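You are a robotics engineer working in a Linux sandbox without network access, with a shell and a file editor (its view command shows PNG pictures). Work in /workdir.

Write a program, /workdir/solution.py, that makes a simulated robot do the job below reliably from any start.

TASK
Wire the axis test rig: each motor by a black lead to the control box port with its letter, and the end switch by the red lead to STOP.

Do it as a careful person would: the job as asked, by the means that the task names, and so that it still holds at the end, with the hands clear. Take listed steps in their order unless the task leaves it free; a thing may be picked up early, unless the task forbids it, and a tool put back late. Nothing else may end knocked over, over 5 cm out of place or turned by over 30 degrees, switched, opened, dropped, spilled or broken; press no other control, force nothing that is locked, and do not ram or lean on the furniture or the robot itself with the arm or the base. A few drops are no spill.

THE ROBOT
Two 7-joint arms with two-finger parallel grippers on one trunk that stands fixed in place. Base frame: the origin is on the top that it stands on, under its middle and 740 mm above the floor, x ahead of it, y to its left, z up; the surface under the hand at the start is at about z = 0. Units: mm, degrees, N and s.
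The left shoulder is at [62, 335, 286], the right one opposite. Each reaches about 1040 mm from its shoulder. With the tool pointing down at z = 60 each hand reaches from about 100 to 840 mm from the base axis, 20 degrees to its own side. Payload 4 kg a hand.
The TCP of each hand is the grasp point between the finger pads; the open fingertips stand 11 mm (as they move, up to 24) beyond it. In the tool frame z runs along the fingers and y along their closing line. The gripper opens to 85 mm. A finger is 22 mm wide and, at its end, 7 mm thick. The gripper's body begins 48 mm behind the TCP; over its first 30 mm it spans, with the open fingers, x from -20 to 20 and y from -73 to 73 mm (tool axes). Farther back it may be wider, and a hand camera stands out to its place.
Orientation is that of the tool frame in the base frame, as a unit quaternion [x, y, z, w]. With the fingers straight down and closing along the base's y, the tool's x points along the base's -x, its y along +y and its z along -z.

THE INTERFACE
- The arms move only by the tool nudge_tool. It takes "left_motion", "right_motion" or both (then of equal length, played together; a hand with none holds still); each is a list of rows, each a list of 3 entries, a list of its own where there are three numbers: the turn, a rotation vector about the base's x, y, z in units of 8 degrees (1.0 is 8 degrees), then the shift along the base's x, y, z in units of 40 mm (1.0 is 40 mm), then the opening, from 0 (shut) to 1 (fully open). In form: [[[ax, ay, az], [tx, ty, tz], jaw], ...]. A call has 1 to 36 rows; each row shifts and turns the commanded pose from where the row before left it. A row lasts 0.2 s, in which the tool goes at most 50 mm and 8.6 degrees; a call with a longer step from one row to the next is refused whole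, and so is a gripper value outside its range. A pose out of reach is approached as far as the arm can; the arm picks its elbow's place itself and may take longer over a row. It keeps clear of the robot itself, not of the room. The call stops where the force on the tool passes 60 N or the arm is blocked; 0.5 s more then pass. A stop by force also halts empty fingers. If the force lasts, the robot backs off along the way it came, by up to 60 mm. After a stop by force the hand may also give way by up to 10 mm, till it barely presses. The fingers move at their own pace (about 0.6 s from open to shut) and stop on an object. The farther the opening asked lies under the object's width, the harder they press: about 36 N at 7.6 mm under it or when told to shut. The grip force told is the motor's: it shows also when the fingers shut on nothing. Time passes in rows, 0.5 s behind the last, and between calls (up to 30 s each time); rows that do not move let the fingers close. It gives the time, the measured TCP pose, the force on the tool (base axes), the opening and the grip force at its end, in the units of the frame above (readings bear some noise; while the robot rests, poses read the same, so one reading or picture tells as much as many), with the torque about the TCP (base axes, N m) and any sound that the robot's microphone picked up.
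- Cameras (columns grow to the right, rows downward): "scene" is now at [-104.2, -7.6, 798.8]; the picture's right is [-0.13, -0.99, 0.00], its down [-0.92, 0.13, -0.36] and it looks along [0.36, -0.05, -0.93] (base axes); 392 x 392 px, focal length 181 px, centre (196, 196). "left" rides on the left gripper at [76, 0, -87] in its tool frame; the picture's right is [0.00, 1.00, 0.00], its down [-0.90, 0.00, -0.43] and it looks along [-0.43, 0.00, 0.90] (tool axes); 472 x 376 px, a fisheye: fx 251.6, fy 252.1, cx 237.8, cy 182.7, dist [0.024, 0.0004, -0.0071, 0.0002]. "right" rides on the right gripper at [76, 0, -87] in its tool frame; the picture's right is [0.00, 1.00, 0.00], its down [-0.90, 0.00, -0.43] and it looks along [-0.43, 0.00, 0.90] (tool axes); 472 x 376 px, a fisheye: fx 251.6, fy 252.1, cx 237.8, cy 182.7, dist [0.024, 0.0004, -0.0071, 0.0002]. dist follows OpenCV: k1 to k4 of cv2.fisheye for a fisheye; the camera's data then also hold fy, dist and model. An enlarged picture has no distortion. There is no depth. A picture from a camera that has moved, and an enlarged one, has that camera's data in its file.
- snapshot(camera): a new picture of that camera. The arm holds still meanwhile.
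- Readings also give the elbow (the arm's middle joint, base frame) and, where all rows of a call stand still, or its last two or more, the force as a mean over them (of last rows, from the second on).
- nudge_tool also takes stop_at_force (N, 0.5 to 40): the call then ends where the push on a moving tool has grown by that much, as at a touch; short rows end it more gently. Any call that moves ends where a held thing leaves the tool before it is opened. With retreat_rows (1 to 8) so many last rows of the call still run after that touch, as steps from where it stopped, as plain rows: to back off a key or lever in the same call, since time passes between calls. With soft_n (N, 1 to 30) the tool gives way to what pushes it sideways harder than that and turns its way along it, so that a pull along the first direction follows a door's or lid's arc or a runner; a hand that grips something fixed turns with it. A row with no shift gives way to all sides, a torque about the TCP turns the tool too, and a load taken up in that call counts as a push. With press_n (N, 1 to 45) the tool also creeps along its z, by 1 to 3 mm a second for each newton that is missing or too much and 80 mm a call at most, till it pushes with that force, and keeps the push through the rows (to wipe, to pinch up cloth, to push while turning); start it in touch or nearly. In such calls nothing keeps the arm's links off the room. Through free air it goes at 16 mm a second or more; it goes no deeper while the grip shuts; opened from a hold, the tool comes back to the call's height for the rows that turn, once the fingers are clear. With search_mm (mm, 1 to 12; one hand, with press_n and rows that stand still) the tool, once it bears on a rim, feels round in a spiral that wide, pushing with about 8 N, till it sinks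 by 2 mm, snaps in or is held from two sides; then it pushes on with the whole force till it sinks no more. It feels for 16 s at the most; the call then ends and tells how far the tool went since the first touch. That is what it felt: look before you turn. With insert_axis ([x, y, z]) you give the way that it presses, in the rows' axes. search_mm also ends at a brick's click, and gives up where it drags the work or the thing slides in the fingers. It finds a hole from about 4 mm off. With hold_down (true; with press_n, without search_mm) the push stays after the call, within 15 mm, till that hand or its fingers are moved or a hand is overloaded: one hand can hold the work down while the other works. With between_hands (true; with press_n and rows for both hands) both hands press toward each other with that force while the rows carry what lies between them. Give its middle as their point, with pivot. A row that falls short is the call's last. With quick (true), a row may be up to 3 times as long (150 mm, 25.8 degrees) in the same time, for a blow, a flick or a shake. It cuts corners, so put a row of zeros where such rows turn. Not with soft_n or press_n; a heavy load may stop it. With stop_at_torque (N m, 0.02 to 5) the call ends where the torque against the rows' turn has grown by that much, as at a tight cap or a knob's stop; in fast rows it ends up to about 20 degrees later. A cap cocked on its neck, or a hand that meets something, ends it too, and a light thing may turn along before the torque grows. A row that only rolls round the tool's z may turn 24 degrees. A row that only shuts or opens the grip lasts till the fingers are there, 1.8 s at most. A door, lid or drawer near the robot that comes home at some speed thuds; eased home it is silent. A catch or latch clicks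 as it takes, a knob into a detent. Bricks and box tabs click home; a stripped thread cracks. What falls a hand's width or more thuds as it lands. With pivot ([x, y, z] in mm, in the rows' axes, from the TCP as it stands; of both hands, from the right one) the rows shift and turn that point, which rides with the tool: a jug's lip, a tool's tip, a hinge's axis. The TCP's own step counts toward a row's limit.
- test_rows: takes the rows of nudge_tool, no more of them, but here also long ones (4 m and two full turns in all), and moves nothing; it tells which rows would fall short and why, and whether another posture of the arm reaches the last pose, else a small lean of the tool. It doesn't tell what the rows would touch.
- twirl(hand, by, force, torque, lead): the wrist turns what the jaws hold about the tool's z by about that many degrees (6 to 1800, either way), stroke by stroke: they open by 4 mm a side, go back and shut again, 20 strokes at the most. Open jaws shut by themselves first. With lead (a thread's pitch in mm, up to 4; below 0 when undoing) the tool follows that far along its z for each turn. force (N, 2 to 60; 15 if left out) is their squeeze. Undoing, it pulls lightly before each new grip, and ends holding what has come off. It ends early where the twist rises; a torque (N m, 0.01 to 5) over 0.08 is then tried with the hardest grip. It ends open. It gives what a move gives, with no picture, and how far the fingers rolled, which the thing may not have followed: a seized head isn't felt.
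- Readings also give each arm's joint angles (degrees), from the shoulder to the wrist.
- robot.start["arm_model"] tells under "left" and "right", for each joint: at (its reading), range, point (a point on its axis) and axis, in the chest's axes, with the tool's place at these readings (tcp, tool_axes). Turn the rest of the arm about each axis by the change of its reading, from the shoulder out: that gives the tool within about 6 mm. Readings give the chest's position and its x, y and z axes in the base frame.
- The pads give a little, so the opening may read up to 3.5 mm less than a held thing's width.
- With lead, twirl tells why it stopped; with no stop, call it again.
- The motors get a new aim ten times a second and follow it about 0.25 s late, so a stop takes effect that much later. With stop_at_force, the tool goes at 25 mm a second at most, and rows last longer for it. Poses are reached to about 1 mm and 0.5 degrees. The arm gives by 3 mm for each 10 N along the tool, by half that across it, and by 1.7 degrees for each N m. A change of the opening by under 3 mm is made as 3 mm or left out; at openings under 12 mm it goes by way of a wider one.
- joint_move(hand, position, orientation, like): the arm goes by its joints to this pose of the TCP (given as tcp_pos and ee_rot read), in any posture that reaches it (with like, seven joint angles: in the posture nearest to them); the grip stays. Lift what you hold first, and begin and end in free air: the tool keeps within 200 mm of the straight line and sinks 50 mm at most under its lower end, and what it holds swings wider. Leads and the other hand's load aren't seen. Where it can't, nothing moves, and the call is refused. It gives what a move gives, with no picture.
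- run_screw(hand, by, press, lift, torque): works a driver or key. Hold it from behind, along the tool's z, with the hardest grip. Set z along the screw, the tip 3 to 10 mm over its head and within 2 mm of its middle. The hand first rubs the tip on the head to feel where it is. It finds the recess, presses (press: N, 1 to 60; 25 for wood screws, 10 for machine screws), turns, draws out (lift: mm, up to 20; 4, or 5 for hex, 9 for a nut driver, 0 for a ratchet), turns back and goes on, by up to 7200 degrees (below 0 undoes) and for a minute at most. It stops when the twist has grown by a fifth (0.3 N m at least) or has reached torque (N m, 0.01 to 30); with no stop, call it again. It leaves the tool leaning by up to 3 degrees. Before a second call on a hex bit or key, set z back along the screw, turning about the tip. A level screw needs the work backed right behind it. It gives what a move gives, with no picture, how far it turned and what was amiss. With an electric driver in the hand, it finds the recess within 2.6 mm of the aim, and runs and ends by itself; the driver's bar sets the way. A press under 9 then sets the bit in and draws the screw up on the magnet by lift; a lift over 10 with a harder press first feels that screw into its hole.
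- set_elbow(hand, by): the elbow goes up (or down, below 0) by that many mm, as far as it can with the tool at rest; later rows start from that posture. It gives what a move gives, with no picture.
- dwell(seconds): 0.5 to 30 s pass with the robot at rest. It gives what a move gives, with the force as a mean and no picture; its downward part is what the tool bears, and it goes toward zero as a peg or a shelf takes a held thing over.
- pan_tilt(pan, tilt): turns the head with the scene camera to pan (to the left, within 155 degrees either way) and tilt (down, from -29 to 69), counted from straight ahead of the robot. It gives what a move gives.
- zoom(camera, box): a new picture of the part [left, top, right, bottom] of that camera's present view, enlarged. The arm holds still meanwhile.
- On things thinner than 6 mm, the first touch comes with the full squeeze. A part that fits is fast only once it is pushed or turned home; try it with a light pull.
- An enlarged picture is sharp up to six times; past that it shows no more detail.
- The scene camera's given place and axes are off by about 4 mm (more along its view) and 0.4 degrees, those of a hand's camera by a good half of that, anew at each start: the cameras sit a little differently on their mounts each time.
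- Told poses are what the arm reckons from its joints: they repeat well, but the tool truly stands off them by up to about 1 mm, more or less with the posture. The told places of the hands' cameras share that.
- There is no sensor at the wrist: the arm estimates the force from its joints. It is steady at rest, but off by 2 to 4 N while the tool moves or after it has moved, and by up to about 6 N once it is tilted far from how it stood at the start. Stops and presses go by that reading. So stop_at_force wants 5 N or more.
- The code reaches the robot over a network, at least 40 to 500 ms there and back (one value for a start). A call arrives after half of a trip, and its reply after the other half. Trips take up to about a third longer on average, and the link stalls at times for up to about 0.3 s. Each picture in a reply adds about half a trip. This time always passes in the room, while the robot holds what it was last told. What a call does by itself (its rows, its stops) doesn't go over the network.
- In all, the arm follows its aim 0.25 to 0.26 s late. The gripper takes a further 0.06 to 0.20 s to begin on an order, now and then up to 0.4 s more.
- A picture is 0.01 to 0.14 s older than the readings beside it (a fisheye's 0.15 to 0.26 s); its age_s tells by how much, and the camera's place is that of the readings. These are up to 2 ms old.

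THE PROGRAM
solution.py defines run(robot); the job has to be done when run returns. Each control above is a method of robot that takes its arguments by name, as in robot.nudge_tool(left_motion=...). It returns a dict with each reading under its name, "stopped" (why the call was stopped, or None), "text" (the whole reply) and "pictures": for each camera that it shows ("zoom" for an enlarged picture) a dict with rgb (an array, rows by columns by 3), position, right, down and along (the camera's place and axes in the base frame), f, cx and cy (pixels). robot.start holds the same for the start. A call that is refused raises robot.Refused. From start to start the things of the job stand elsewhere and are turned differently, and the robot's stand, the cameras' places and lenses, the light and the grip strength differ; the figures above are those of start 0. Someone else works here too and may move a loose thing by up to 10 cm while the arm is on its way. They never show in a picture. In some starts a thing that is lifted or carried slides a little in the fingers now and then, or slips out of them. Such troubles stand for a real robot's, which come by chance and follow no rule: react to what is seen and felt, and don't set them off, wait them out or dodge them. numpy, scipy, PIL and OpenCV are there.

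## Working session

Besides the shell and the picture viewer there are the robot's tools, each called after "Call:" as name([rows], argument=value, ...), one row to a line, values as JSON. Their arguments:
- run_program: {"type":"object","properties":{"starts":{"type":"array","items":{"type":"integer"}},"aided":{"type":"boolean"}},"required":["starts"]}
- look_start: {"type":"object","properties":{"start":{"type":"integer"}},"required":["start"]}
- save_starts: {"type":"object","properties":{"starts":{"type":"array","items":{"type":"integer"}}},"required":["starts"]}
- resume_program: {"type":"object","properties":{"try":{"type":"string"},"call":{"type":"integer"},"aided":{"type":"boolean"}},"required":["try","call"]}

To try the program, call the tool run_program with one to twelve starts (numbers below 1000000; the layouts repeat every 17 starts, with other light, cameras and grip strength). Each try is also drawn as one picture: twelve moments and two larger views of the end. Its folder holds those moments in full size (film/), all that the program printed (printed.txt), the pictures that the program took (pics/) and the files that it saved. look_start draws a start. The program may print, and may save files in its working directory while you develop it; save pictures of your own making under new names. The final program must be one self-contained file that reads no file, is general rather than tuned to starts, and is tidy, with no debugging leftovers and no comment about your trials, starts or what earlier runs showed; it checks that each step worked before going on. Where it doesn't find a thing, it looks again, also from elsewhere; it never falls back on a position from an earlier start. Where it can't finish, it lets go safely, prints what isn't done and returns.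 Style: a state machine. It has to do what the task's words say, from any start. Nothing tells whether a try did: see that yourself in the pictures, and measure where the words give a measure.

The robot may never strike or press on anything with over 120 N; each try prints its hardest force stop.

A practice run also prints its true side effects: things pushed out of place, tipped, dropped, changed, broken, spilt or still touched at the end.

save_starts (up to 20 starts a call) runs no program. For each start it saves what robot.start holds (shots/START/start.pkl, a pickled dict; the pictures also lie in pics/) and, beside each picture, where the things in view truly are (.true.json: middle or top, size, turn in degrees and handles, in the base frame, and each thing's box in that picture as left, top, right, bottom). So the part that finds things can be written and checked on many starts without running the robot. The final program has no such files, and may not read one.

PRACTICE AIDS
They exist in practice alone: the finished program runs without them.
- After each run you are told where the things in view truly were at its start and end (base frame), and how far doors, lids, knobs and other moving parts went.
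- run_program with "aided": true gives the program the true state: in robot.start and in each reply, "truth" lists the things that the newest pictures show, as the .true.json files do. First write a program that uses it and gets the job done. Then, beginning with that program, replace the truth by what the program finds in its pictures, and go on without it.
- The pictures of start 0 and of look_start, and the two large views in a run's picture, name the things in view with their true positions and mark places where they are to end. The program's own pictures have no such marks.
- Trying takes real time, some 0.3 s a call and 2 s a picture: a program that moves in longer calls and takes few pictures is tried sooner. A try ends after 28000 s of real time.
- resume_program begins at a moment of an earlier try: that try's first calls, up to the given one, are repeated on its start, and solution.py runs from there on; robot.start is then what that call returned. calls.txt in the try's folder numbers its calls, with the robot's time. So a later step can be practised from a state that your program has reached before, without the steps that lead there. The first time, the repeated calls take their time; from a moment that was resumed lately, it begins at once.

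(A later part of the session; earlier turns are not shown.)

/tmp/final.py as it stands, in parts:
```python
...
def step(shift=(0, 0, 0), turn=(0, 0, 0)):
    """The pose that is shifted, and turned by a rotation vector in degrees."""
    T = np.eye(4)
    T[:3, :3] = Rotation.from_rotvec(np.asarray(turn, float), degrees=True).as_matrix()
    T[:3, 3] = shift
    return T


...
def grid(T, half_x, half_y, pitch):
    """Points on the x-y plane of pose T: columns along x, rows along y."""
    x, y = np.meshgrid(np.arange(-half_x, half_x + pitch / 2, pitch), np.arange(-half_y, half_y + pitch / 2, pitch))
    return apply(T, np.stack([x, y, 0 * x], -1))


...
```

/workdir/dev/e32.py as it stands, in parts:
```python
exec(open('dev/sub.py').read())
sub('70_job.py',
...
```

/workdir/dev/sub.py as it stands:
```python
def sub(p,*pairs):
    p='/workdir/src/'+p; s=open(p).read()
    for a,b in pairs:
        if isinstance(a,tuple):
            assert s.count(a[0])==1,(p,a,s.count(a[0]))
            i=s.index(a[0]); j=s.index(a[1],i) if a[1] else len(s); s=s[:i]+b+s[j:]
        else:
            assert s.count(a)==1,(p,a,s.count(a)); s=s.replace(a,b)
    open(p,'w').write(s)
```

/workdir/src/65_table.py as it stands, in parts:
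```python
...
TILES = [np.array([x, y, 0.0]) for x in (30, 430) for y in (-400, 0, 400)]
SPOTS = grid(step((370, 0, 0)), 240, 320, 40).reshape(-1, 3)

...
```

```bash
cd /workdir; cat dev/t45.py; cat src/00_head.py src/10_geometry.py src/45_topview.py; grep -n "ROOM_X\|TABLE_HALF\|TABLE_MIDDLE" src/*
```

```text
exec(open('/workdir/dev/data.py').read())
for run,ns,n,hand,port in (('034_start102',385,403,'right',1),('034_start111',576,607,'right',0),('034_start103',1150,1185,'right',3)):
    start,pics,fixes,rig,ok=calibrated(run,ns-8,ns)
    P=[p for p in pics if p.camera=='scene' and ns-8<=p.n<=ns][-6:]
    m,_=mover_at(run,n); m.things=[rig.body]; t=Table(P,rig,m)
    m0,_=mover_at(run,{403:402,607:593,1185:1170}[n]); tool0=m0.tool(hand)
    frame=inv(tool0)@pose(apply(tool0,(-8,0,19)),tool0[:3,0]*[1,1,0]*-1,-tool0[:3,2])
    g=Grip(hand,'white',frame,0,tool0); a=Anchor(apply(rig.at(rig.ports[port]),39*UP),240); t0=time.time()
    o=t.lay_corners(g,m.tool(hand),a)
    c=m.best_way(hand,o,(4,12,2,3,1,3),lambda p:cord_worth(p[:,:-3],g.frame,a))
    print(run,a.point.round(),(c[5]@frame)[:3,3].round(),(c[5]@frame)[:3,2],(c[6]@frame)[:3,3].round(),round(time.time()-t0,1),[round(w,1) for w,cc in o if cc is c],max(w for w,_ in o))
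    if '111' in run:
        paths=np.array([sketch(cc,(4,12,2,3,1,3)) for _,cc in o]); _,ease=m.try_out(hand,paths); j=cord_worth(paths[:,:-3],g.frame,a)
        for k in np.argsort([-w for w,_ in o])[:24]: print('  ',round(o[k][0],1),(o[k][1][5]@frame)[:3,3].round(),(o[k][1][5]@frame)[:3,2],o[k][1][6] is not o[k][1][4],round(ease[k],2),round(j[k],1))
        im=np.sqrt(np.clip(t.view.rgb,0,255)/255)*255; pts=t.view.points*[1,1,0]; room=t.room(pts.reshape(-1,3)).reshape(pts.shape[:2])
        save('dev/a.png',tile([im,np.dstack([np.clip(-room*100,0,255),np.clip(t.litter*1000,0,255),im[...,2]*.6])],2))
"""Wires the axis test rig."""
import contextlib
import itertools
from dataclasses import dataclass

import cv2
import numpy as np
from numpy.linalg import inv, norm
from scipy import ndimage, optimize, sparse
from scipy.spatial.transform import Rotation

HANDS = ("left", "right")
SIDE = {"left": 1, "right": -1}
OTHER = {"left": "right", "right": "left"}
UP = np.array([0.0, 0.0, 1.0])


# ---------------------------------------------------------------- geometry
# Poses are 4 x 4 matrices in the base frame; lengths are in mm.

def unit(v):
    v = np.asarray(v, float)
    return v / np.maximum(np.linalg.norm(v, axis=-1, keepdims=True), 1e-9)


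def heading(degrees):
    """The level unit vector that points that way."""
    a = np.radians(degrees)
    return np.array([np.cos(a), np.sin(a), 0.0])


def pose(point, z, x):
    """The pose at a point, with this z axis and its x axis as near to x as can be."""
    z = unit(z)
    x = unit(np.asarray(x, float) - z * np.dot(x, z))
    T = np.eye(4)
    T[:3] = np.stack([x, np.cross(z, x), z, point], 1)
    return T


def step(shift=(0, 0, 0), turn=(0, 0, 0)):
    """The pose that is shifted, and turned by a rotation vector in degrees."""
    T = np.eye(4)
    T[:3, :3] = Rotation.from_rotvec(np.asarray(turn, float), degrees=True).as_matrix()
    T[:3, 3] = shift
    return T


def moved(T, shift):
    """The pose T, shifted along the base's axes."""
    return step(shift) @ T


def apply(T, points):
    return np.asarray(points, float) @ np.swapaxes(T[..., :3, :3], -1, -2) + (
        T[:3, 3] if T.ndim == 2 else T[..., None, :3, 3])


def turn_between(A, B):
    """The rotation vector (degrees, base axes) that turns pose A into pose B."""
    return Rotation.from_matrix(B[..., :3, :3] @ np.swapaxes(A[..., :3, :3], -1, -2)).as_rotvec(degrees=True)


def blend(A, B, count, long_way=False):
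    """Poses from A (left out) to B: a straight line, an even lean of z and an even roll about z."""
    axis = np.cross(A[:3, 2], B[:3, 2])
    lean = unit(axis) * np.arctan2(norm(axis), A[:3, 2] @ B[:3, 2])
    x = Rotation.from_rotvec(lean).apply(A[:3, 0])
    roll = np.arctan2(np.cross(x, B[:3, 0]) @ B[:3, 2], x @ B[:3, 0])
    if long_way:
        roll -= 2 * np.pi * np.sign(roll)
    s = np.arange(1, count + 1)[:, None] / count
    T = np.tile(np.eye(4), (count, 1, 1))
    T[:, :3, :3] = (Rotation.from_rotvec(s * lean).as_matrix() @ A[:3, :3]
                    @ Rotation.from_rotvec(s * [0, 0, roll]).as_matrix())
    T[:, :3, 3] = A[:3, 3] + s * (B[:3, 3] - A[:3, 3])
    return T


def box_distance(T, half, points):
    """How far points are from the box with its middle at pose T."""
    d = np.abs((points - T[:3, 3]) @ T[:3, :3]) - half
    return norm(np.maximum(d, 0), axis=-1) + np.minimum(d.max(-1), 0)


# ---------------------------------------------------------------- views from above

TABLE_MIDDLE, TABLE_HALF = np.array([240.0, 0, 0]), (410, 620)


def ramp(value, low, high):
    return np.clip((value - low) / (high - low), 0, 1)


def disc(diameter):
    return cv2.getStructuringElement(cv2.MORPH_ELLIPSE, (int(diameter) | 1,) * 2)


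def redness(rgb):
    """High for red, also under glare; low for orange, wood and grey."""
    r, g, b = np.moveaxis(rgb, -1, 0)
    return (r - g - 1.5 * np.maximum(g - b, 0)) / (r + 20)


class TopView:
    """Pictures laid onto a level plane, and how much each cell looks white, red and black."""

    def __init__(self, pictures, middle, half, pitch, boxes=()):
        self.points = grid(step(middle), *half, pitch)
        self.pitch = pitch
        self.rgb = np.zeros(self.points.shape, np.float32)
        nearest = np.full(self.points.shape[:2], np.inf)
        for picture in pictures:
            off = np.abs(picture.project(self.points) / picture.rgb.shape[1::-1] - 0.5).max(-1)
            better = (off < nearest) & (off < 0.495)
            better[better] = picture.sees(self.points[better], boxes=boxes)
            self.rgb[better], nearest[better] = picture.sample(self.points)[better], off[better]
        self.seen = np.isfinite(nearest)
        self.rgb[~self.seen] = np.median(self.rgb[self.seen], axis=0) if self.seen.any() else 0
        smooth = cv2.GaussianBlur(self.rgb, (0, 0), 0.7 / pitch)
        r, _, b = smooth.transpose(2, 0, 1) + 8
        ground = cv2.medianBlur(smooth[..., 2].astype(np.uint8), min(int(70 / pitch) | 1, 255)) + 8.0
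        self.marks = {
            "white": ramp(b / ground, 1.2, 1.5) * ramp(b / r, 0.52, 0.64),
            "red": ramp(redness(smooth), 0.17, 0.35),
            "black": ramp(1 - r / cv2.morphologyEx(r, cv2.MORPH_CLOSE, disc(12 / pitch)), 0.15, 0.4)}

    def at(self, image, points):
        """The values of an image of this view under the points."""
        cells = (np.asarray(points)[..., :2] - self.points[0, 0, :2]) / self.pitch
        return ndimage.map_coordinates(image, [cells[..., 1], cells[..., 0]], order=1)


def peaks(image, apart, least):
    """Rows and columns of an image's local maxima, the highest first."""
    rows, columns = np.nonzero((image >= cv2.dilate(image, disc(2 * apart))) & (image > least))
    found = []
    for k in np.argsort(-image[rows, columns]):
        if all(np.hypot(rows[k] - r, columns[k] - c) > apart for r, c in found):
            found.append((rows[k], columns[k]))
    return found
src/30_motion.py:5:ROOM_X = (-190, 720)  # no link goes farther back or ahead than this
src/30_motion.py:52:        gap = np.minimum.reduce([balls[..., 2] - floor, balls[..., 0] - ROOM_X[0], ROOM_X[1] - balls[..., 0]]
src/45_topview.py:4:TABLE_MIDDLE, TABLE_HALF = np.array([240.0, 0, 0]), (410, 620)
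src/50_rig.py:22:    view = TopView(pictures, TABLE_MIDDLE + PORTS[0, 2] * UP, TABLE_HALF, 2)
src/65_table.py:12:        self.view = view = TopView(pictures, TABLE_MIDDLE + 8 * UP, TABLE_HALF, 1.5, [rig.body])
```

```bash
cd /workdir; cat src/30_motion.py
```

```text
# ---------------------------------------------------------------- moving

TRAVEL_HEIGHT = 280  # over the arches of plugged leads
ROOM_X = (-190, 720)  # no link goes farther back or ahead than this
OPENING = 85.0
GUARD = 9  # N: more than this on a moving hand means that it has met or caught something


class Setback(Exception):
    """A step did not work; the state machine decides how to go on."""


class Mover:
    """Plans and makes the arms' motions, and keeps the latest readings."""

    def __init__(self, robot):
        self.robot, self.now = robot, robot.start
        chest = np.array(self.now["chest position"])
        self.arms = {h: Arm(self.now["arm_model"][h], chest) for h in HANDS}
        self.jaw = {h: 1.0 for h in HANDS}
        self.post = [(step(middle), np.array(half)) for middle, half in POST]
        self.things = []
        self.still = True
        self.snaps = self.pops = 0  # plugs heard of late to go home, and to come out

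    def tool(self, hand):
        T = step(self.now[hand + "_tcp_pos"])
        T[:3, :3] = Rotation.from_quat(self.now[hand + "_ee_rot"]).as_matrix()
        return T

    def joints(self, hand):
        return np.radians([self.now[hand + "_joint angles"]])

    def width(self, hand):
        return self.now[hand + "_gripper_width"]

    def force(self, hand):
        return np.array(self.now[hand + "_force"])

    def balls(self, hand):
        return self.arms[hand].balls(self.joints(hand))

    # -- judging

    def clearance(self, hand, q, other):
        """The least gap of each posture to the table, the room, the things and the robot."""
        arm = self.arms[hand]
        balls = arm.balls(q)
        links = len(ARM_BALLS)
        floor = np.r_[np.full(links, 90), np.full(len(HAND_BALLS), -10)]
        gap = np.minimum.reduce([balls[..., 2] - floor, balls[..., 0] - ROOM_X[0], ROOM_X[1] - balls[..., 0]]
                                + [box_distance(T, half, balls) for T, half in self.post + self.things])
        own = np.concatenate([np.tile(arm.column, (len(q), 1, 1)), balls[:, :3]], 1)
        for part, against, radii in ((slice(links, None), own, [48, 48, 48, 65, 50, 50]), (slice(None), other, RADII),
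                                     (slice(None), self.arms[OTHER[hand]].column[None], 48)):
            apart = norm(balls[:, part, None] - against[:, None], axis=-1) - radii
            gap[:, part] = np.minimum(gap[:, part], apart.min(-1))
        return (gap - RADII).min(1)

    def ease(self, hand, q, miss, other):
        """From 0 to 1 for postures that will do, the more the freer; below 0 for the others."""
        arm = self.arms[hand]
        worst = np.minimum(self.clearance(hand, q, other) / 40, (arm.slack(q) - 2) / 20)
        return np.where(miss < 5, np.minimum(worst, 1), -1)

    def trace(self, hand, q, paths, other=None, grace=0):
        """Follows one path from each posture, forgiving some want of room at its first steps.

        Gives the last postures and the paths' ease."""
        other = self.balls(OTHER[hand]) if other is None else other
        other = np.broadcast_to(other, (len(q),) + other.shape[1:])
        q, ease = q.copy(), np.ones(len(q))
        for k in range(paths.shape[1]):
            live = np.flatnonzero(ease > 0)
            if len(live):
                q[live], miss = self.arms[hand].solve(q[live], paths[live, k], 4)
                gone = norm((paths[live, k] - paths[live, 0])[:, :3, 3], axis=1)
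                here = self.ease(hand, q[live], miss, other[live]) + grace * (miss < 5) * (gone < 120)
                ease[live] = np.minimum(ease[live], here)
        return q, ease

    def try_out(self, hand, paths):
        """Traces paths from where the arm stands, be that a tight place."""
        q = self.joints(hand)
        grace = max(0, 0.15 - self.ease(hand, q, 0, self.balls(OTHER[hand]))[0])
        return self.trace(hand, np.repeat(q, len(paths), 0), paths, grace=grace)

    def postures(self, hand, paths, other=None):
        """For each path the best posture to begin it in, the posture at its end, and its worth."""
        arm = self.arms[hand]
        count = len(paths)
        seeds = np.concatenate([arm.seeds(paths[:, 0]), np.tile(self.joints(hand), (count, 1, 1))], 1)
        which = np.repeat(np.arange(count), seeds.shape[1])
        begin, _ = arm.solve(seeds.reshape(-1, 7), paths[which, 0], 22)
        end, ease = self.trace(hand, begin, paths[which], None if other is None else other[which])
        way = np.abs(begin - self.joints(hand)).max(1)
        worth = np.where(ease > 0, 2 + ease - 0.05 * way - (oddness(begin) + oddness(end)) / 2, -1)
        worth = worth.reshape(count, -1)
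        best = worth.argmax(1) + seeds.shape[1] * np.arange(count)
        return begin[best], end[best], worth.max(1)

    def rows(self, hand, path, speed=46):
        rows, last = [], self.tool(hand)
        for T in path:
            turn, shift = turn_between(last, T), T[:3, 3] - last[:3, 3]
            n = int(max(1, np.ceil(norm(shift) / speed), np.ceil(norm(turn) / 8.4)))
            rows += [[(turn / n / 8).tolist(), (shift / n / 40).tolist(), self.jaw[hand]]] * n
            last = T
        return rows

    def in_reach(self, hand, path):
        """Asks the robot whether the arm, as it stands, can follow the path."""
        keep = np.unique(np.linspace(len(path) - 1, 0, min(len(path), 36)).round().astype(int))
        path = np.concatenate([[self.tool(hand)], path[keep]])
        rows = [[(turn_between(A, B) / 8).tolist(), ((B - A)[:3, 3] / 40).tolist(), self.jaw[hand]]
                for A, B in zip(path, path[1:])]
        return "fall short" not in self.robot.test_rows(**{hand + "_motion": rows})["text"]

    # -- acting

    def note(self, reply, still=False):
        self.now, self.still = reply, still
        heard = "".join(line for line in reply["text"].splitlines() if line.startswith("heard"))
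        self.snaps += heard.count("snap")
        self.pops += heard.count("pop")

    def send(self, hand, rows, **options):
        self.note(self.robot.nudge_tool(**{hand + "_motion": rows}, **options))

    def rest(self):
        """Lets the arms come fully to rest."""
        if not self.still:
            self.note(self.robot.dwell(seconds=0.5), still=True)

    def attempt(self, hand, path, speed=46, guard=None):
        """Moves through the poses, stopping at a touch of the guard's force; tells whether it arrived."""
        rows = self.rows(hand, path, speed)
        for k in range(0, len(rows), 36):
            self.send(hand, rows[k:k + 36], **({"stop_at_force": guard} if guard else {}))
            if self.now["stopped"]:
                return False
        tool = self.tool(hand)
        return norm((path[-1] - tool)[:3, 3]) < 5 and norm(turn_between(path[-1], tool)) < 3

    def follow(self, hand, path, speed=46, guard=None):
        if not self.attempt(hand, path, speed, guard):
            raise Setback(f"the {hand} arm did not arrive ({self.now['stopped'] or 'out of reach'})")

    def retrace(self, hand, path):
        """Goes back along a path from the nearest of its poses."""
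        nearest = norm((path - self.tool(hand))[:, :3, 3], axis=1).argmin()
        self.attempt(hand, path[nearest::-1], 25, GUARD)

    def settle(self, hand, goal):
        """Takes out what is left of the way to a pose."""
        tool = self.tool(hand)
        if norm((goal - tool)[:3, 3]) > 0.6 or norm(turn_between(tool, goal)) > 0.7:
            self.follow(hand, [goal])

    def freest(self, hand, goals):
        """The first of these poses that the arm can go straight to, or else the freest."""
        paths = np.array([blend(self.tool(hand), goal, 4) for goal in goals])
        _, ease = self.try_out(hand, paths)
        order = np.argsort(-np.minimum(ease, 0.1), kind="stable")
        return goals[next((k for k in order[:4] if self.in_reach(hand, paths[k])), order[0])]

    def set_jaw(self, hand, width):
        self.jaw[hand] = float(min(width / OPENING, 1))
        self.send(hand, [[[0, 0, 0], [0, 0, 0], self.jaw[hand]]])

    def ways_up(self, T):
        """Poses at the height for travel that a hand might rise to, the plainest first."""
        ways = [UP, -T[:3, 2]] + [UP + slant * heading(a) for slant in (0.25, 0.5) for a in range(0, 360, 45)]
        return [moved(T, way / way[2] * max(0, TRAVEL_HEIGHT - T[2, 3])) for way in ways if way[2] > 0.3]

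    def way_up(self, hand, T, q):
        """The first of them that is free from this posture, and the posture there."""
        tops = self.ways_up(T)
        q, ease = self.trace(hand, np.tile(q, (len(tops), 1)), np.array([blend(T, top, 4) for top in tops]))
        best = np.minimum(ease, 0.25).argmax()
        return tops[best], q[best]

    def swing(self, hand, goal, posture):
        """Goes to a pose by the arm's joints."""
        try:
            self.note(self.robot.joint_move(
                hand=hand, position=goal[:3, 3].tolist(), like=np.degrees(posture).tolist(),
                orientation=Rotation.from_matrix(goal[:3, :3]).as_quat().tolist()))
        except self.robot.Refused as why:
            raise Setback(f"no way for the {hand} arm: {why}")

    def reach(self, hand, goal, posture):
        """Brings an empty hand to a pose, over the things on the table, in about that posture."""
        start = self.tool(hand)
        top, like = self.way_up(hand, goal, posture)
        near = norm((goal - start)[:3, 3]) < 130 and norm(turn_between(start, goal)) < 100
        corners = [start, goal] if near else [start, self.way_up(hand, start, self.joints(hand))[0], top, goal]
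        for long_way in (False, True):
            path = route(corners, long_way)
            end, ease = self.try_out(hand, path[None])
            if ease[0] > 0.05 and np.abs(end - posture).max() < 0.7 and self.in_reach(hand, path):
                return self.follow(hand, path)
        if not self.back_off(hand):
            raise Setback(f"the {hand} hand has caught on something")
        self.swing(hand, top, like)
        if norm((goal - self.tool(hand))[:3, 3]) > 3:
            self.follow(hand, [goal])

    def back_off(self, hand, guard=GUARD):
        """Raises a hand to the height for travel; tells whether it got there without catching on anything."""
        start = self.tool(hand)
        if start[2, 3] > TRAVEL_HEIGHT - 5:
            return True
        return self.attempt(hand, [self.freest(hand, self.ways_up(start))], 5, guard) or not self.now["stopped"]

    def best_way(self, hand, options, counts, judge):
        """Of ways from the present pose, given as worth and corners, the best that the arm can follow."""
        paths = np.array([sketch(corners, counts) for _, corners in options])
        _, ease = self.try_out(hand, paths)
        worth = ease + [worth for worth, _ in options] + judge(paths)
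        for k in np.argsort(-worth + 99 * (ease <= 0))[:min(25, np.sum(ease > 0))]:
            if self.in_reach(hand, route(options[k][1])):
                return options[k][1]
        raise Setback(f"there is no place that the {hand} arm can get to")

    def go_to_one(self, hand, paths, bonus=0):
        """Brings an empty hand to the beginning of the best path that it can follow; gives its number."""
        begin, _, worth = self.postures(hand, paths)
        worth = np.where(worth > 0, worth + bonus, -np.inf)
        for k in np.argsort(-worth)[:min(4, np.isfinite(worth).sum())]:
            try:
                self.reach(hand, paths[k, 0], begin[k])
            except Setback as why:
                print(why)
                continue
            if paths.shape[1] == 1 or self.in_reach(hand, paths[k, 1:]):
                return k
        raise Setback(f"the {hand} arm has no posture for this")

    def unwind(self, hand):
        """Brings an arm with something hanging from its hand into a plain posture, at its present height."""
        spots = np.array([pose((430, SIDE[hand] * 200, self.tool(hand)[2, 3]), -UP, heading(a))
                          for a in range(0, 360, 45)])
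        begin, _, worth = self.postures(hand, spots[:, None])
        self.swing(hand, spots[worth.argmax()], begin[worth.argmax()])

    def park(self, hand):
        """Takes a hand aside, out of the other's way and out of the head's view."""
        side = SIDE[hand]
        tool = self.tool(hand)
        if side * tool[1, 3] < 470 or tool[2, 3] < 300:
            spots = [pose((380, side * 500, 340), -UP, heading(a)) for a in range(0, 360, 45)]
            self.go_to_one(hand, np.array(spots)[:, None])
        if self.jaw[hand] < 1:
            self.set_jaw(hand, OPENING)


def route(corners, long_way=False):
    """A path through poses, in steps that the arm takes in one row each; turns may go the long way."""
    parts = []
    for A, B in zip(corners, corners[1:]):
        turn = norm(turn_between(A, B))
        around = long_way and turn > 60
        count = max(norm((B - A)[:3, 3]) / 45, (380 - turn if around else turn) / 8)
        if count > 0.02:
            parts.append(blend(A, B, int(np.ceil(count)), around))
    return np.concatenate(parts) if parts else corners[-1][None]


def sketch(corners, counts, long_way=False):
    """A path through poses in a fixed number of steps."""
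    return np.concatenate([corners[0][None]] + [
        blend(A, B, count, long_way and norm(turn_between(A, B)) > 60)
        for A, B, count in zip(corners, corners[1:], counts)])
```

```bash
cd /workdir; cat src/60_plan.py
```

```text
# ---------------------------------------------------------------- planning
# A lying plug is picked up by its front, from above, by the giver. The taker then grips its rear
# from behind, so that it can push the plug straight down. A plug's grip frame is its own frame,
# rolled so that y lies along the fingers' closing line.

FINGERTIP = 23.5  # beyond the TCP, at the openings used for plugs
TAKEN = step((0, 0, -32))  # the taker's tool in the grip frame
BACKED = step((0, 0, -60))  # from there to where the taker begins
RETREAT = step((20, 0, -40))  # the giver's way out
HOVER = 30.0  # a plug's front face over its socket, before it goes in
HIGH = 410.0  # a lead that is held by one plug at this height hangs clear of everything
HANG = 265.0  # how far the other plug hangs below it
CRUMPLED = 245.0  # a lead that hangs less than this is pulled straight
TETHER = 240.0  # how far a plug may be carried from the seated one at its cord's other end


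@dataclass
class Anchor:
    """Where the cord leaves a seated plug, and how far from there its other plug may go."""
    point: np.ndarray
    reach: float


@dataclass
class Grip:
    """A plug in a hand."""
    hand: str
    colour: str
    frame: np.ndarray  # the grip frame in the tool frame
    roll: float  # 0 if the fingers press on the narrow sides, 90 if on the wide ones
    resting: np.ndarray  # a tool pose in which the plug would rest on the table

    @property
    def plug(self):
        return self.frame @ step(turn=(0, 0, self.roll))

    @property
    def width(self):
        return THICK if self.roll else WIDE[self.colour]


@dataclass
class Pick:
    """A way to pick a plug up."""
    worth: float
    hand: str
    plug: Plug
    grasp: np.ndarray
    posture: np.ndarray  # over the grasp
    by_front: bool


def lying_grip(hand, plug, tool):
    """The grip that a hand at that pose would have on a lying plug."""
    level = pose(plug.pose[:3, 3], plug.pose[:3, 2], -tool[:3, 2])
    return Grip(hand, plug.colour, inv(tool) @ level, 90 * (abs(plug.pose[:3, 1] @ level[:3, 0]) > 0.707), tool)


def rear_grip(hand, colour, frame, roll):
    """The grip of a hand that holds a plug from behind; it would lay the plug down leaning."""
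    aslant = pose((0, 0, 0), heading(0) - 0.9 * UP, UP)
    return Grip(hand, colour, frame, roll, moved(aslant, UP * (4 - apply(aslant @ frame, (0, 0, TONGUE))[2])))


def opening_for(plug, tool):
    """How wide the fingers open to come down on a plug."""
    return np.abs(tool[:3, 1] @ plug.pose[:3, :3]) @ (THICK, WIDE[plug.colour], BODY) + 9


def grasps(plug, by_front, floor=1.3):
    """Tool poses for picking a plug up, with the fingertips that high at least, and how good each is.

    Only a grasp by the front leaves room for the other hand; the others serve to lay the plug elsewhere.
    The fingers lean toward a pair of faces: shut across its edges, a plug would jam."""
    level = pose(plug.pose[:3, 3], plug.pose[:3, 2], UP)
    twist = (np.degrees(np.arctan2(*plug.pose[:3, 0] @ level[:3, 1::-1])) + 90) % 180 - 90
    twist -= 90 * np.sign(twist) * (abs(twist) > 38)
    level = level @ step(turn=(0, 0, np.clip(twist, -28, 28)))
    shapes = (itertools.product((0,), (0, -9, 9, -17, 17), (0, -8, 8)) if by_front else
              itertools.product((0, 180, -20, 160, 20, 200), (0, -15, 15, -30, 30, -45, 45), (0, -14, 14, -28, 28)))
    poses, worth = [], []
    for yaw, pitch, roll in shapes:
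        T = (level @ pose((0, 0, -3 if by_front else -BODY / 2), (-1, 0, 0), (0, 0, 1))
             @ step(turn=(roll, pitch, 0)) @ step(turn=(0, 0, yaw)))
        T = T @ step((8 if by_front else 11 * T[2, 0], 0, -19.5))
        tips = [[x, side * (opening_for(plug, T) / 2 + 4), FINGERTIP] for x in (-10, 10) for side in (-1, 1)]
        short = max(0, floor - apply(T, tips)[:, 2].min())
        poses.append(T @ step((0, 0, -short)))
        worth.append(-abs(pitch) / 40 - abs(roll) / 15 - 0.7 * (yaw % 180 > 0) - (short / 5) ** 2)
    return np.array(poses), np.array(worth)


def pick_path(grasp, anchor):
    """Down to a grasp and up again: high with a free lead, a little with one that is plugged in."""
    over = grasp @ step((0, 0, -70))
    return [over, grasp, over, moved(over, UP * (HIGH - over[2, 3] if anchor is None else 10))]


def side_path(seat):
    """From a seated plug sideways out of its cord's arch."""
    return [seat @ step((28, 0, -18)), seat @ step((63, 0, -43))]


def meeting_poses(giver, anchor):
    """Grip frames at which a plug can change hands: it points aslant down, toward the giver's side."""
    if anchor is None:
        spots = [(x, y, HIGH) for x in (280, 400, 520) for y in (-160, 0, 160)]
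    else:
        spots = [anchor.point + anchor.reach * (away * heading(a) + rise * UP)
                 for away, rise in ((0.3, 0.6), (0.58, 0.48)) for a in range(0, 360, 45)]
    return np.array([pose(spot, heading(SIDE[giver] * yaw) - UP * np.tan(np.radians(dip)), UP)
                     for spot in spots for yaw in range(0, 181, 30) for dip in (35, 55)])


def cord_worth(paths, frame, anchor):
    """Below 0 where the cord would wind round a finger, and far below where it would be pulled."""
    if anchor is None:
        return np.zeros(len(paths))
    toward = anchor.point - apply(paths @ frame, [[0, 0, -BODY - BOOT]])[..., 0, :]
    span = norm(toward, axis=-1)
    local = (toward[..., None, :] @ paths[..., :3, :3])[..., 0, :]
    behind = local[..., 0] if frame[0, 2] < -0.5 else -local[..., 0]
    winding = np.abs(np.degrees(np.arctan2(local[..., 1], 25 + behind)))
    taut = span.max(1) > np.maximum(anchor.reach, span[:, 0] + 5)
    return -np.maximum(winding.max(1) - 60, 0) / 100 - 9 * taut


def carry_corners(start, hover, anchor, drop):
    """The taker's way to a socket. With a free lead it first goes to the drop, where the plug that hangs
    behind the fingers touches the table, and lays the cord out from there."""
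    if anchor is None:
        over = moved(hover, drop + 45 * hover[:3, 0] - hover[:3, 3])
        return [start, moved(over, UP * (HIGH - drop[2])), over, moved(hover, 10 * UP), hover]
    away = norm((hover[:3, 3] - anchor.point)[:2])
    rise = np.sqrt(max(0, (anchor.reach - 25) ** 2 - away ** 2)) + anchor.point[2]
    return [start, moved(hover, UP * np.clip(rise - hover[2, 3], 25, 110)), hover]


def drop_worth(hover, drop):
    """A lead is laid out best when it hangs on the side of the fingers that is away from the socket."""
    return 0 if drop is None else 0.25 * unit((hover[:3, 3] - drop)[:2]) @ hover[:2, 0]


def hover_poses(socket, plug):
    """The two tool poses that hold a plug, given in the tool frame, over a socket."""
    return np.array([socket @ pose(HOVER * UP, -UP, (way, 0, 0)) @ inv(plug) for way in (1, -1)])


class Planner:
    """Chooses grasps and handovers for a plug that is to go into a socket."""

    def __init__(self, mover, socket, anchor, drops):
        self.mover, self.socket, self.anchor, self.drops = mover, socket, anchor, drops
        self.parked = {hand: mover.balls(hand) for hand in HANDS}
        self.known = {}

    def branches(self, hand, T):
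        """The really different postures in which an arm can stand at a pose."""
        arm = self.mover.arms[hand]
        seeds = np.concatenate([self.mover.joints(hand), arm.seeds(T[None])[0]])
        q, miss = arm.solve(seeds, np.tile(T, (len(seeds), 1, 1)), 25)
        ease = self.mover.ease(hand, q, miss, self.parked[OTHER[hand]])
        kept = []
        for k in np.argsort(oddness(q) - ease):
            if ease[k] > 0 and all(np.abs(q[k] - other).max() > 1 for other in kept):
                kept.append(q[k])
        return kept[:3]

    def best_of(self, hand, trials, count):
        """Traces sets of paths, one to each meeting pose. Gives for each pose the best worth and trial,
        and the posture at the path's end."""
        best, which, last = np.full(count, -99.0), np.zeros(count, int), np.zeros((count, 7))
        for k, (q, paths, bonus) in enumerate(trials):
            end, ease = self.mover.trace(hand, np.tile(q, (count, 1)), paths, self.parked[OTHER[hand]])
            worth = ease + bonus - oddness(end)
            better = (ease > 0) & (worth > best)
            best[better], which[better], last[better] = worth[better], k, end[better]
        return best, which, last

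    def carries(self, hand, start, plug):
        """The ways from a pose to the socket that a hand may take, each with its drop, the best first."""
        hovers = hover_poses(self.socket, plug)
        options = [(carry_corners(start, hover, self.anchor, drop), long_way, drop,
                    bonus + drop_worth(hover, drop) - 0.3 * long_way)
                   for hover in hovers for bonus, drop in self.drops for long_way in (False, True)]
        ways = np.array([sketch(corners, (12, 2, 2, 2), long_way) for corners, long_way, _, _ in options])
        paths = np.concatenate([ways, moved(ways[:, -1:], -HOVER * UP)], 1)
        _, ease = self.mover.try_out(hand, paths)
        worth = ease + [bonus for *_, bonus in options] + cord_worth(ways, plug, self.anchor)
        return [(route(*options[k][:2]), options[k][2]) for k in np.argsort(-worth) if ease[k] > 0 and worth[k] > -5]

    def takings(self, taker, roll):
        """For each meeting pose: how well the taker gets from there to the socket, and its posture there."""
        if (taker, roll) not in self.known:
            starts = meeting_poses(OTHER[taker], self.anchor) @ TAKEN
            hovers = hover_poses(self.socket, inv(TAKEN) @ step(turn=(0, 0, roll)))
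            seats = moved(hovers, -HOVER * UP)
            postures = [self.branches(taker, seat) for seat in seats]
            for bonus, drop in self.drops:
                trials = []
                for hover, seat, branches in zip(hovers, seats, postures):
                    ways = np.array([sketch(carry_corners(T, hover, self.anchor, drop), (9, 2, 2, 2)) for T in starts])
                    paths = np.concatenate([np.tile(seat, (len(ways), 1, 1, 1)), ways[:, ::-1],
                                            (starts @ BACKED)[:, None]], 1)
                    worth = bonus + drop_worth(hover, drop) + cord_worth(ways, inv(TAKEN), self.anchor)
                    trials += [(q, paths, worth) for q in branches]
                worth, _, q = self.best_of(taker, trials, len(starts))
                self.known[taker, roll] = worth, q
                if np.mean(worth > -5) > 0.1:
                    break
        return self.known[taker, roll]

    def meetings(self, grip, postures, lead_in):
        """The handovers open to a giver that begins in one of these postures and first follows a path.

        Each is a worth, the giver's first posture, its way on from the path, and the taker's posture."""
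        giver, taker = grip.hand, OTHER[grip.hand]
        goals = meeting_poses(giver, self.anchor) @ inv(grip.frame)
        taking, taker_q = self.takings(taker, grip.roll)
        goals, taker_q, taking = (values[taking > -5] for values in (goals, taker_q, taking))
        if not len(goals):
            return []
        trials = []
        for long_way in (False, True):
            ways = np.array([sketch([lead_in[-1], T], (12,), long_way) for T in goals])
            paths = np.concatenate([np.tile(lead_in, (len(ways), 1, 1, 1)), ways,
                                    np.stack([goals @ RETREAT, goals], 1)], 1)
            trials += [(q, paths, cord_worth(ways, grip.frame, self.anchor) - 0.3 * long_way) for q in postures]
        giving, which, q = self.best_of(giver, trials, len(goals))
        apart = norm(self.mover.arms[giver].balls(q)[:, :, None] - self.mover.arms[taker].balls(taker_q)[:, None],
                     axis=-1) - RADII - RADII[:, None]
        over_things = np.max([box_distance(T, half + [0, 0, 500], goals[:, :3, 3]) < 20
                              for T, half in self.mover.things], axis=0)
        worth = np.where(apart.min((1, 2)) > 25, giving + taking - 0.4 * over_things, -99)
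        return [(worth[k], trials[which[k]][0], route([lead_in[-1], goals[k]], which[k] >= len(postures)), taker_q[k])
                for k in np.argsort(-worth)[:12] if worth[k] > -5]

    def pick(self, hand, plug, by_front, tries):
        """The best way for a hand to pick a plug up, or None.

        After failed tries the grasp is varied, and every other time the fingers stay over the cords."""
        poses, bonus = grasps(plug, by_front, (1.3, 4.5)[tries % 2])
        bonus += 0.3 * min(tries, 4) * np.random.default_rng(tries).random(len(bonus))
        paths = np.array([sketch(pick_path(T, self.anchor), (1, 1, 4)) for T in poses])
        begin, _, worth = self.mover.postures(hand, paths)
        worth[bonus < -4] = -1
        for k in np.argsort(-worth - bonus + 99 * (worth <= 0))[:min(2, np.sum(worth > 0))]:
            if not by_front:
                return Pick(worth[k] + bonus[k], hand, plug, poses[k], begin[k], by_front)
            found = self.meetings(lying_grip(hand, plug, poses[k]), self.branches(hand, paths[k, 0]), paths[k])
            if found:
                return Pick(found[0][0] + bonus[k], hand, plug, poses[k], found[0][1], by_front)
        return None
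```

```bash
cd /workdir; cp -r src dev/src_035; python - <<'E'
exec(open('dev/sub.py').read())
sub('65_table.py',("SPOTS = grid(step((370, 0, 0)), 240, 320, 40).reshape(-1, 3)","SPOTS = grid(step((370, 0, 0)), 240, 480, 30).reshape(-1, 3)"))
E
dev/build.sh; python dev/t45.py
```

```text
034_start102 [ 294. -200.   95.] [ 430. -360.   15.] [ 0.76 -0.65  0.  ] [ 514. -459.  130.] 0.4 [np.float64(5.4)] 6.118964605038936
034_start111 [ 329. -270.   96.] [ 460. -420.   14.] [ 0.83 -0.56 -0.  ] [ 552. -526.  130.] 0.5 [np.float64(6.9)] 6.875288437124514
   6.9 [ 460. -420.   14.] [ 0.83 -0.56 -0.  ] True 0.51 -1.0
   6.9 [ 460. -390.   14.] [ 0.83 -0.56 -0.  ] True 0.38 -1.0
   6.7 [ 460. -420.   14.] [ 0.44 -0.9  -0.  ] True 0.84 -1.2
   6.7 [ 490. -390.   14.] [ 0.44 -0.9  -0.  ] True -0.28 -1.1
   6.7 [ 460. -390.   14.] [ 0.44 -0.9  -0.  ] True 0.27 -1.2
   6.5 [ 460. -420.   14.] [ 1.   -0.07 -0.  ] True 0.84 -1.0
   6.4 [ 430. -420.   14.] [ 0.83 -0.56 -0.  ] True 0.59 -1.0
   6.3 [ 490. -390.   14.] [ 0.83 -0.56 -0.  ] True 0.3 -1.0
   6.3 [ 430. -420.   14.] [ 1.   -0.07 -0.  ] True 0.78 -1.0
   6.2 [ 490. -390.   14.] [-0.07 -1.   -0.  ] True -0.03 -1.2
   6.2 [ 460. -420.   14.] [-0.07 -1.   -0.  ] True 0.27 -1.1
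   6.2 [ 490. -360.   14.] [ 0.44 -0.9  -0.  ] True -0.89 -1.1
   6.2 [ 250. -390.   14.] [-0.56 -0.83 -0.  ] True 0.45 -1.2
   6.2 [ 250. -360.   14.] [-0.56 -0.83 -0.  ] True 0.24 -1.1
   6.1 [ 220. -420.   14.] [-0.9  -0.44 -0.  ] True 0.32 -1.1
   6.1 [ 460. -390.   14.] [ 1.   -0.07 -0.  ] True 0.76 -1.0
   6.1 [ 250. -420.   14.] [-0.56 -0.83 -0.  ] True 0.59 -1.2
   6.1 [ 250. -420.   14.] [-0.9  -0.44 -0.  ] True 0.54 -1.1
   6.1 [ 430. -420.   14.] [ 0.44 -0.9  -0.  ] True 0.79 -1.2
   6.0 [ 250. -390.   14.] [-0.9  -0.44 -0.  ] True 0.41 -1.1
   6.0 [ 220. -420.   14.] [-0.56 -0.83 -0.  ] True 0.34 -1.2
   6.0 [ 460. -390.   14.] [-0.07 -1.   -0.  ] True -0.4 -1.1
   6.0 [ 490. -360.   14.] [-0.07 -1.   -0.  ] True -0.43 -1.2
   5.9 [ 250. -420.   14.] [-0.07 -1.   -0.  ] True 0.42 -1.2
034_start103 [268. 240.  96.] [190.  60.  15.] [ 0. -1.  0.] [133. -72. 132.] 0.4 [np.float64(7.3)] 7.643016197177846
```

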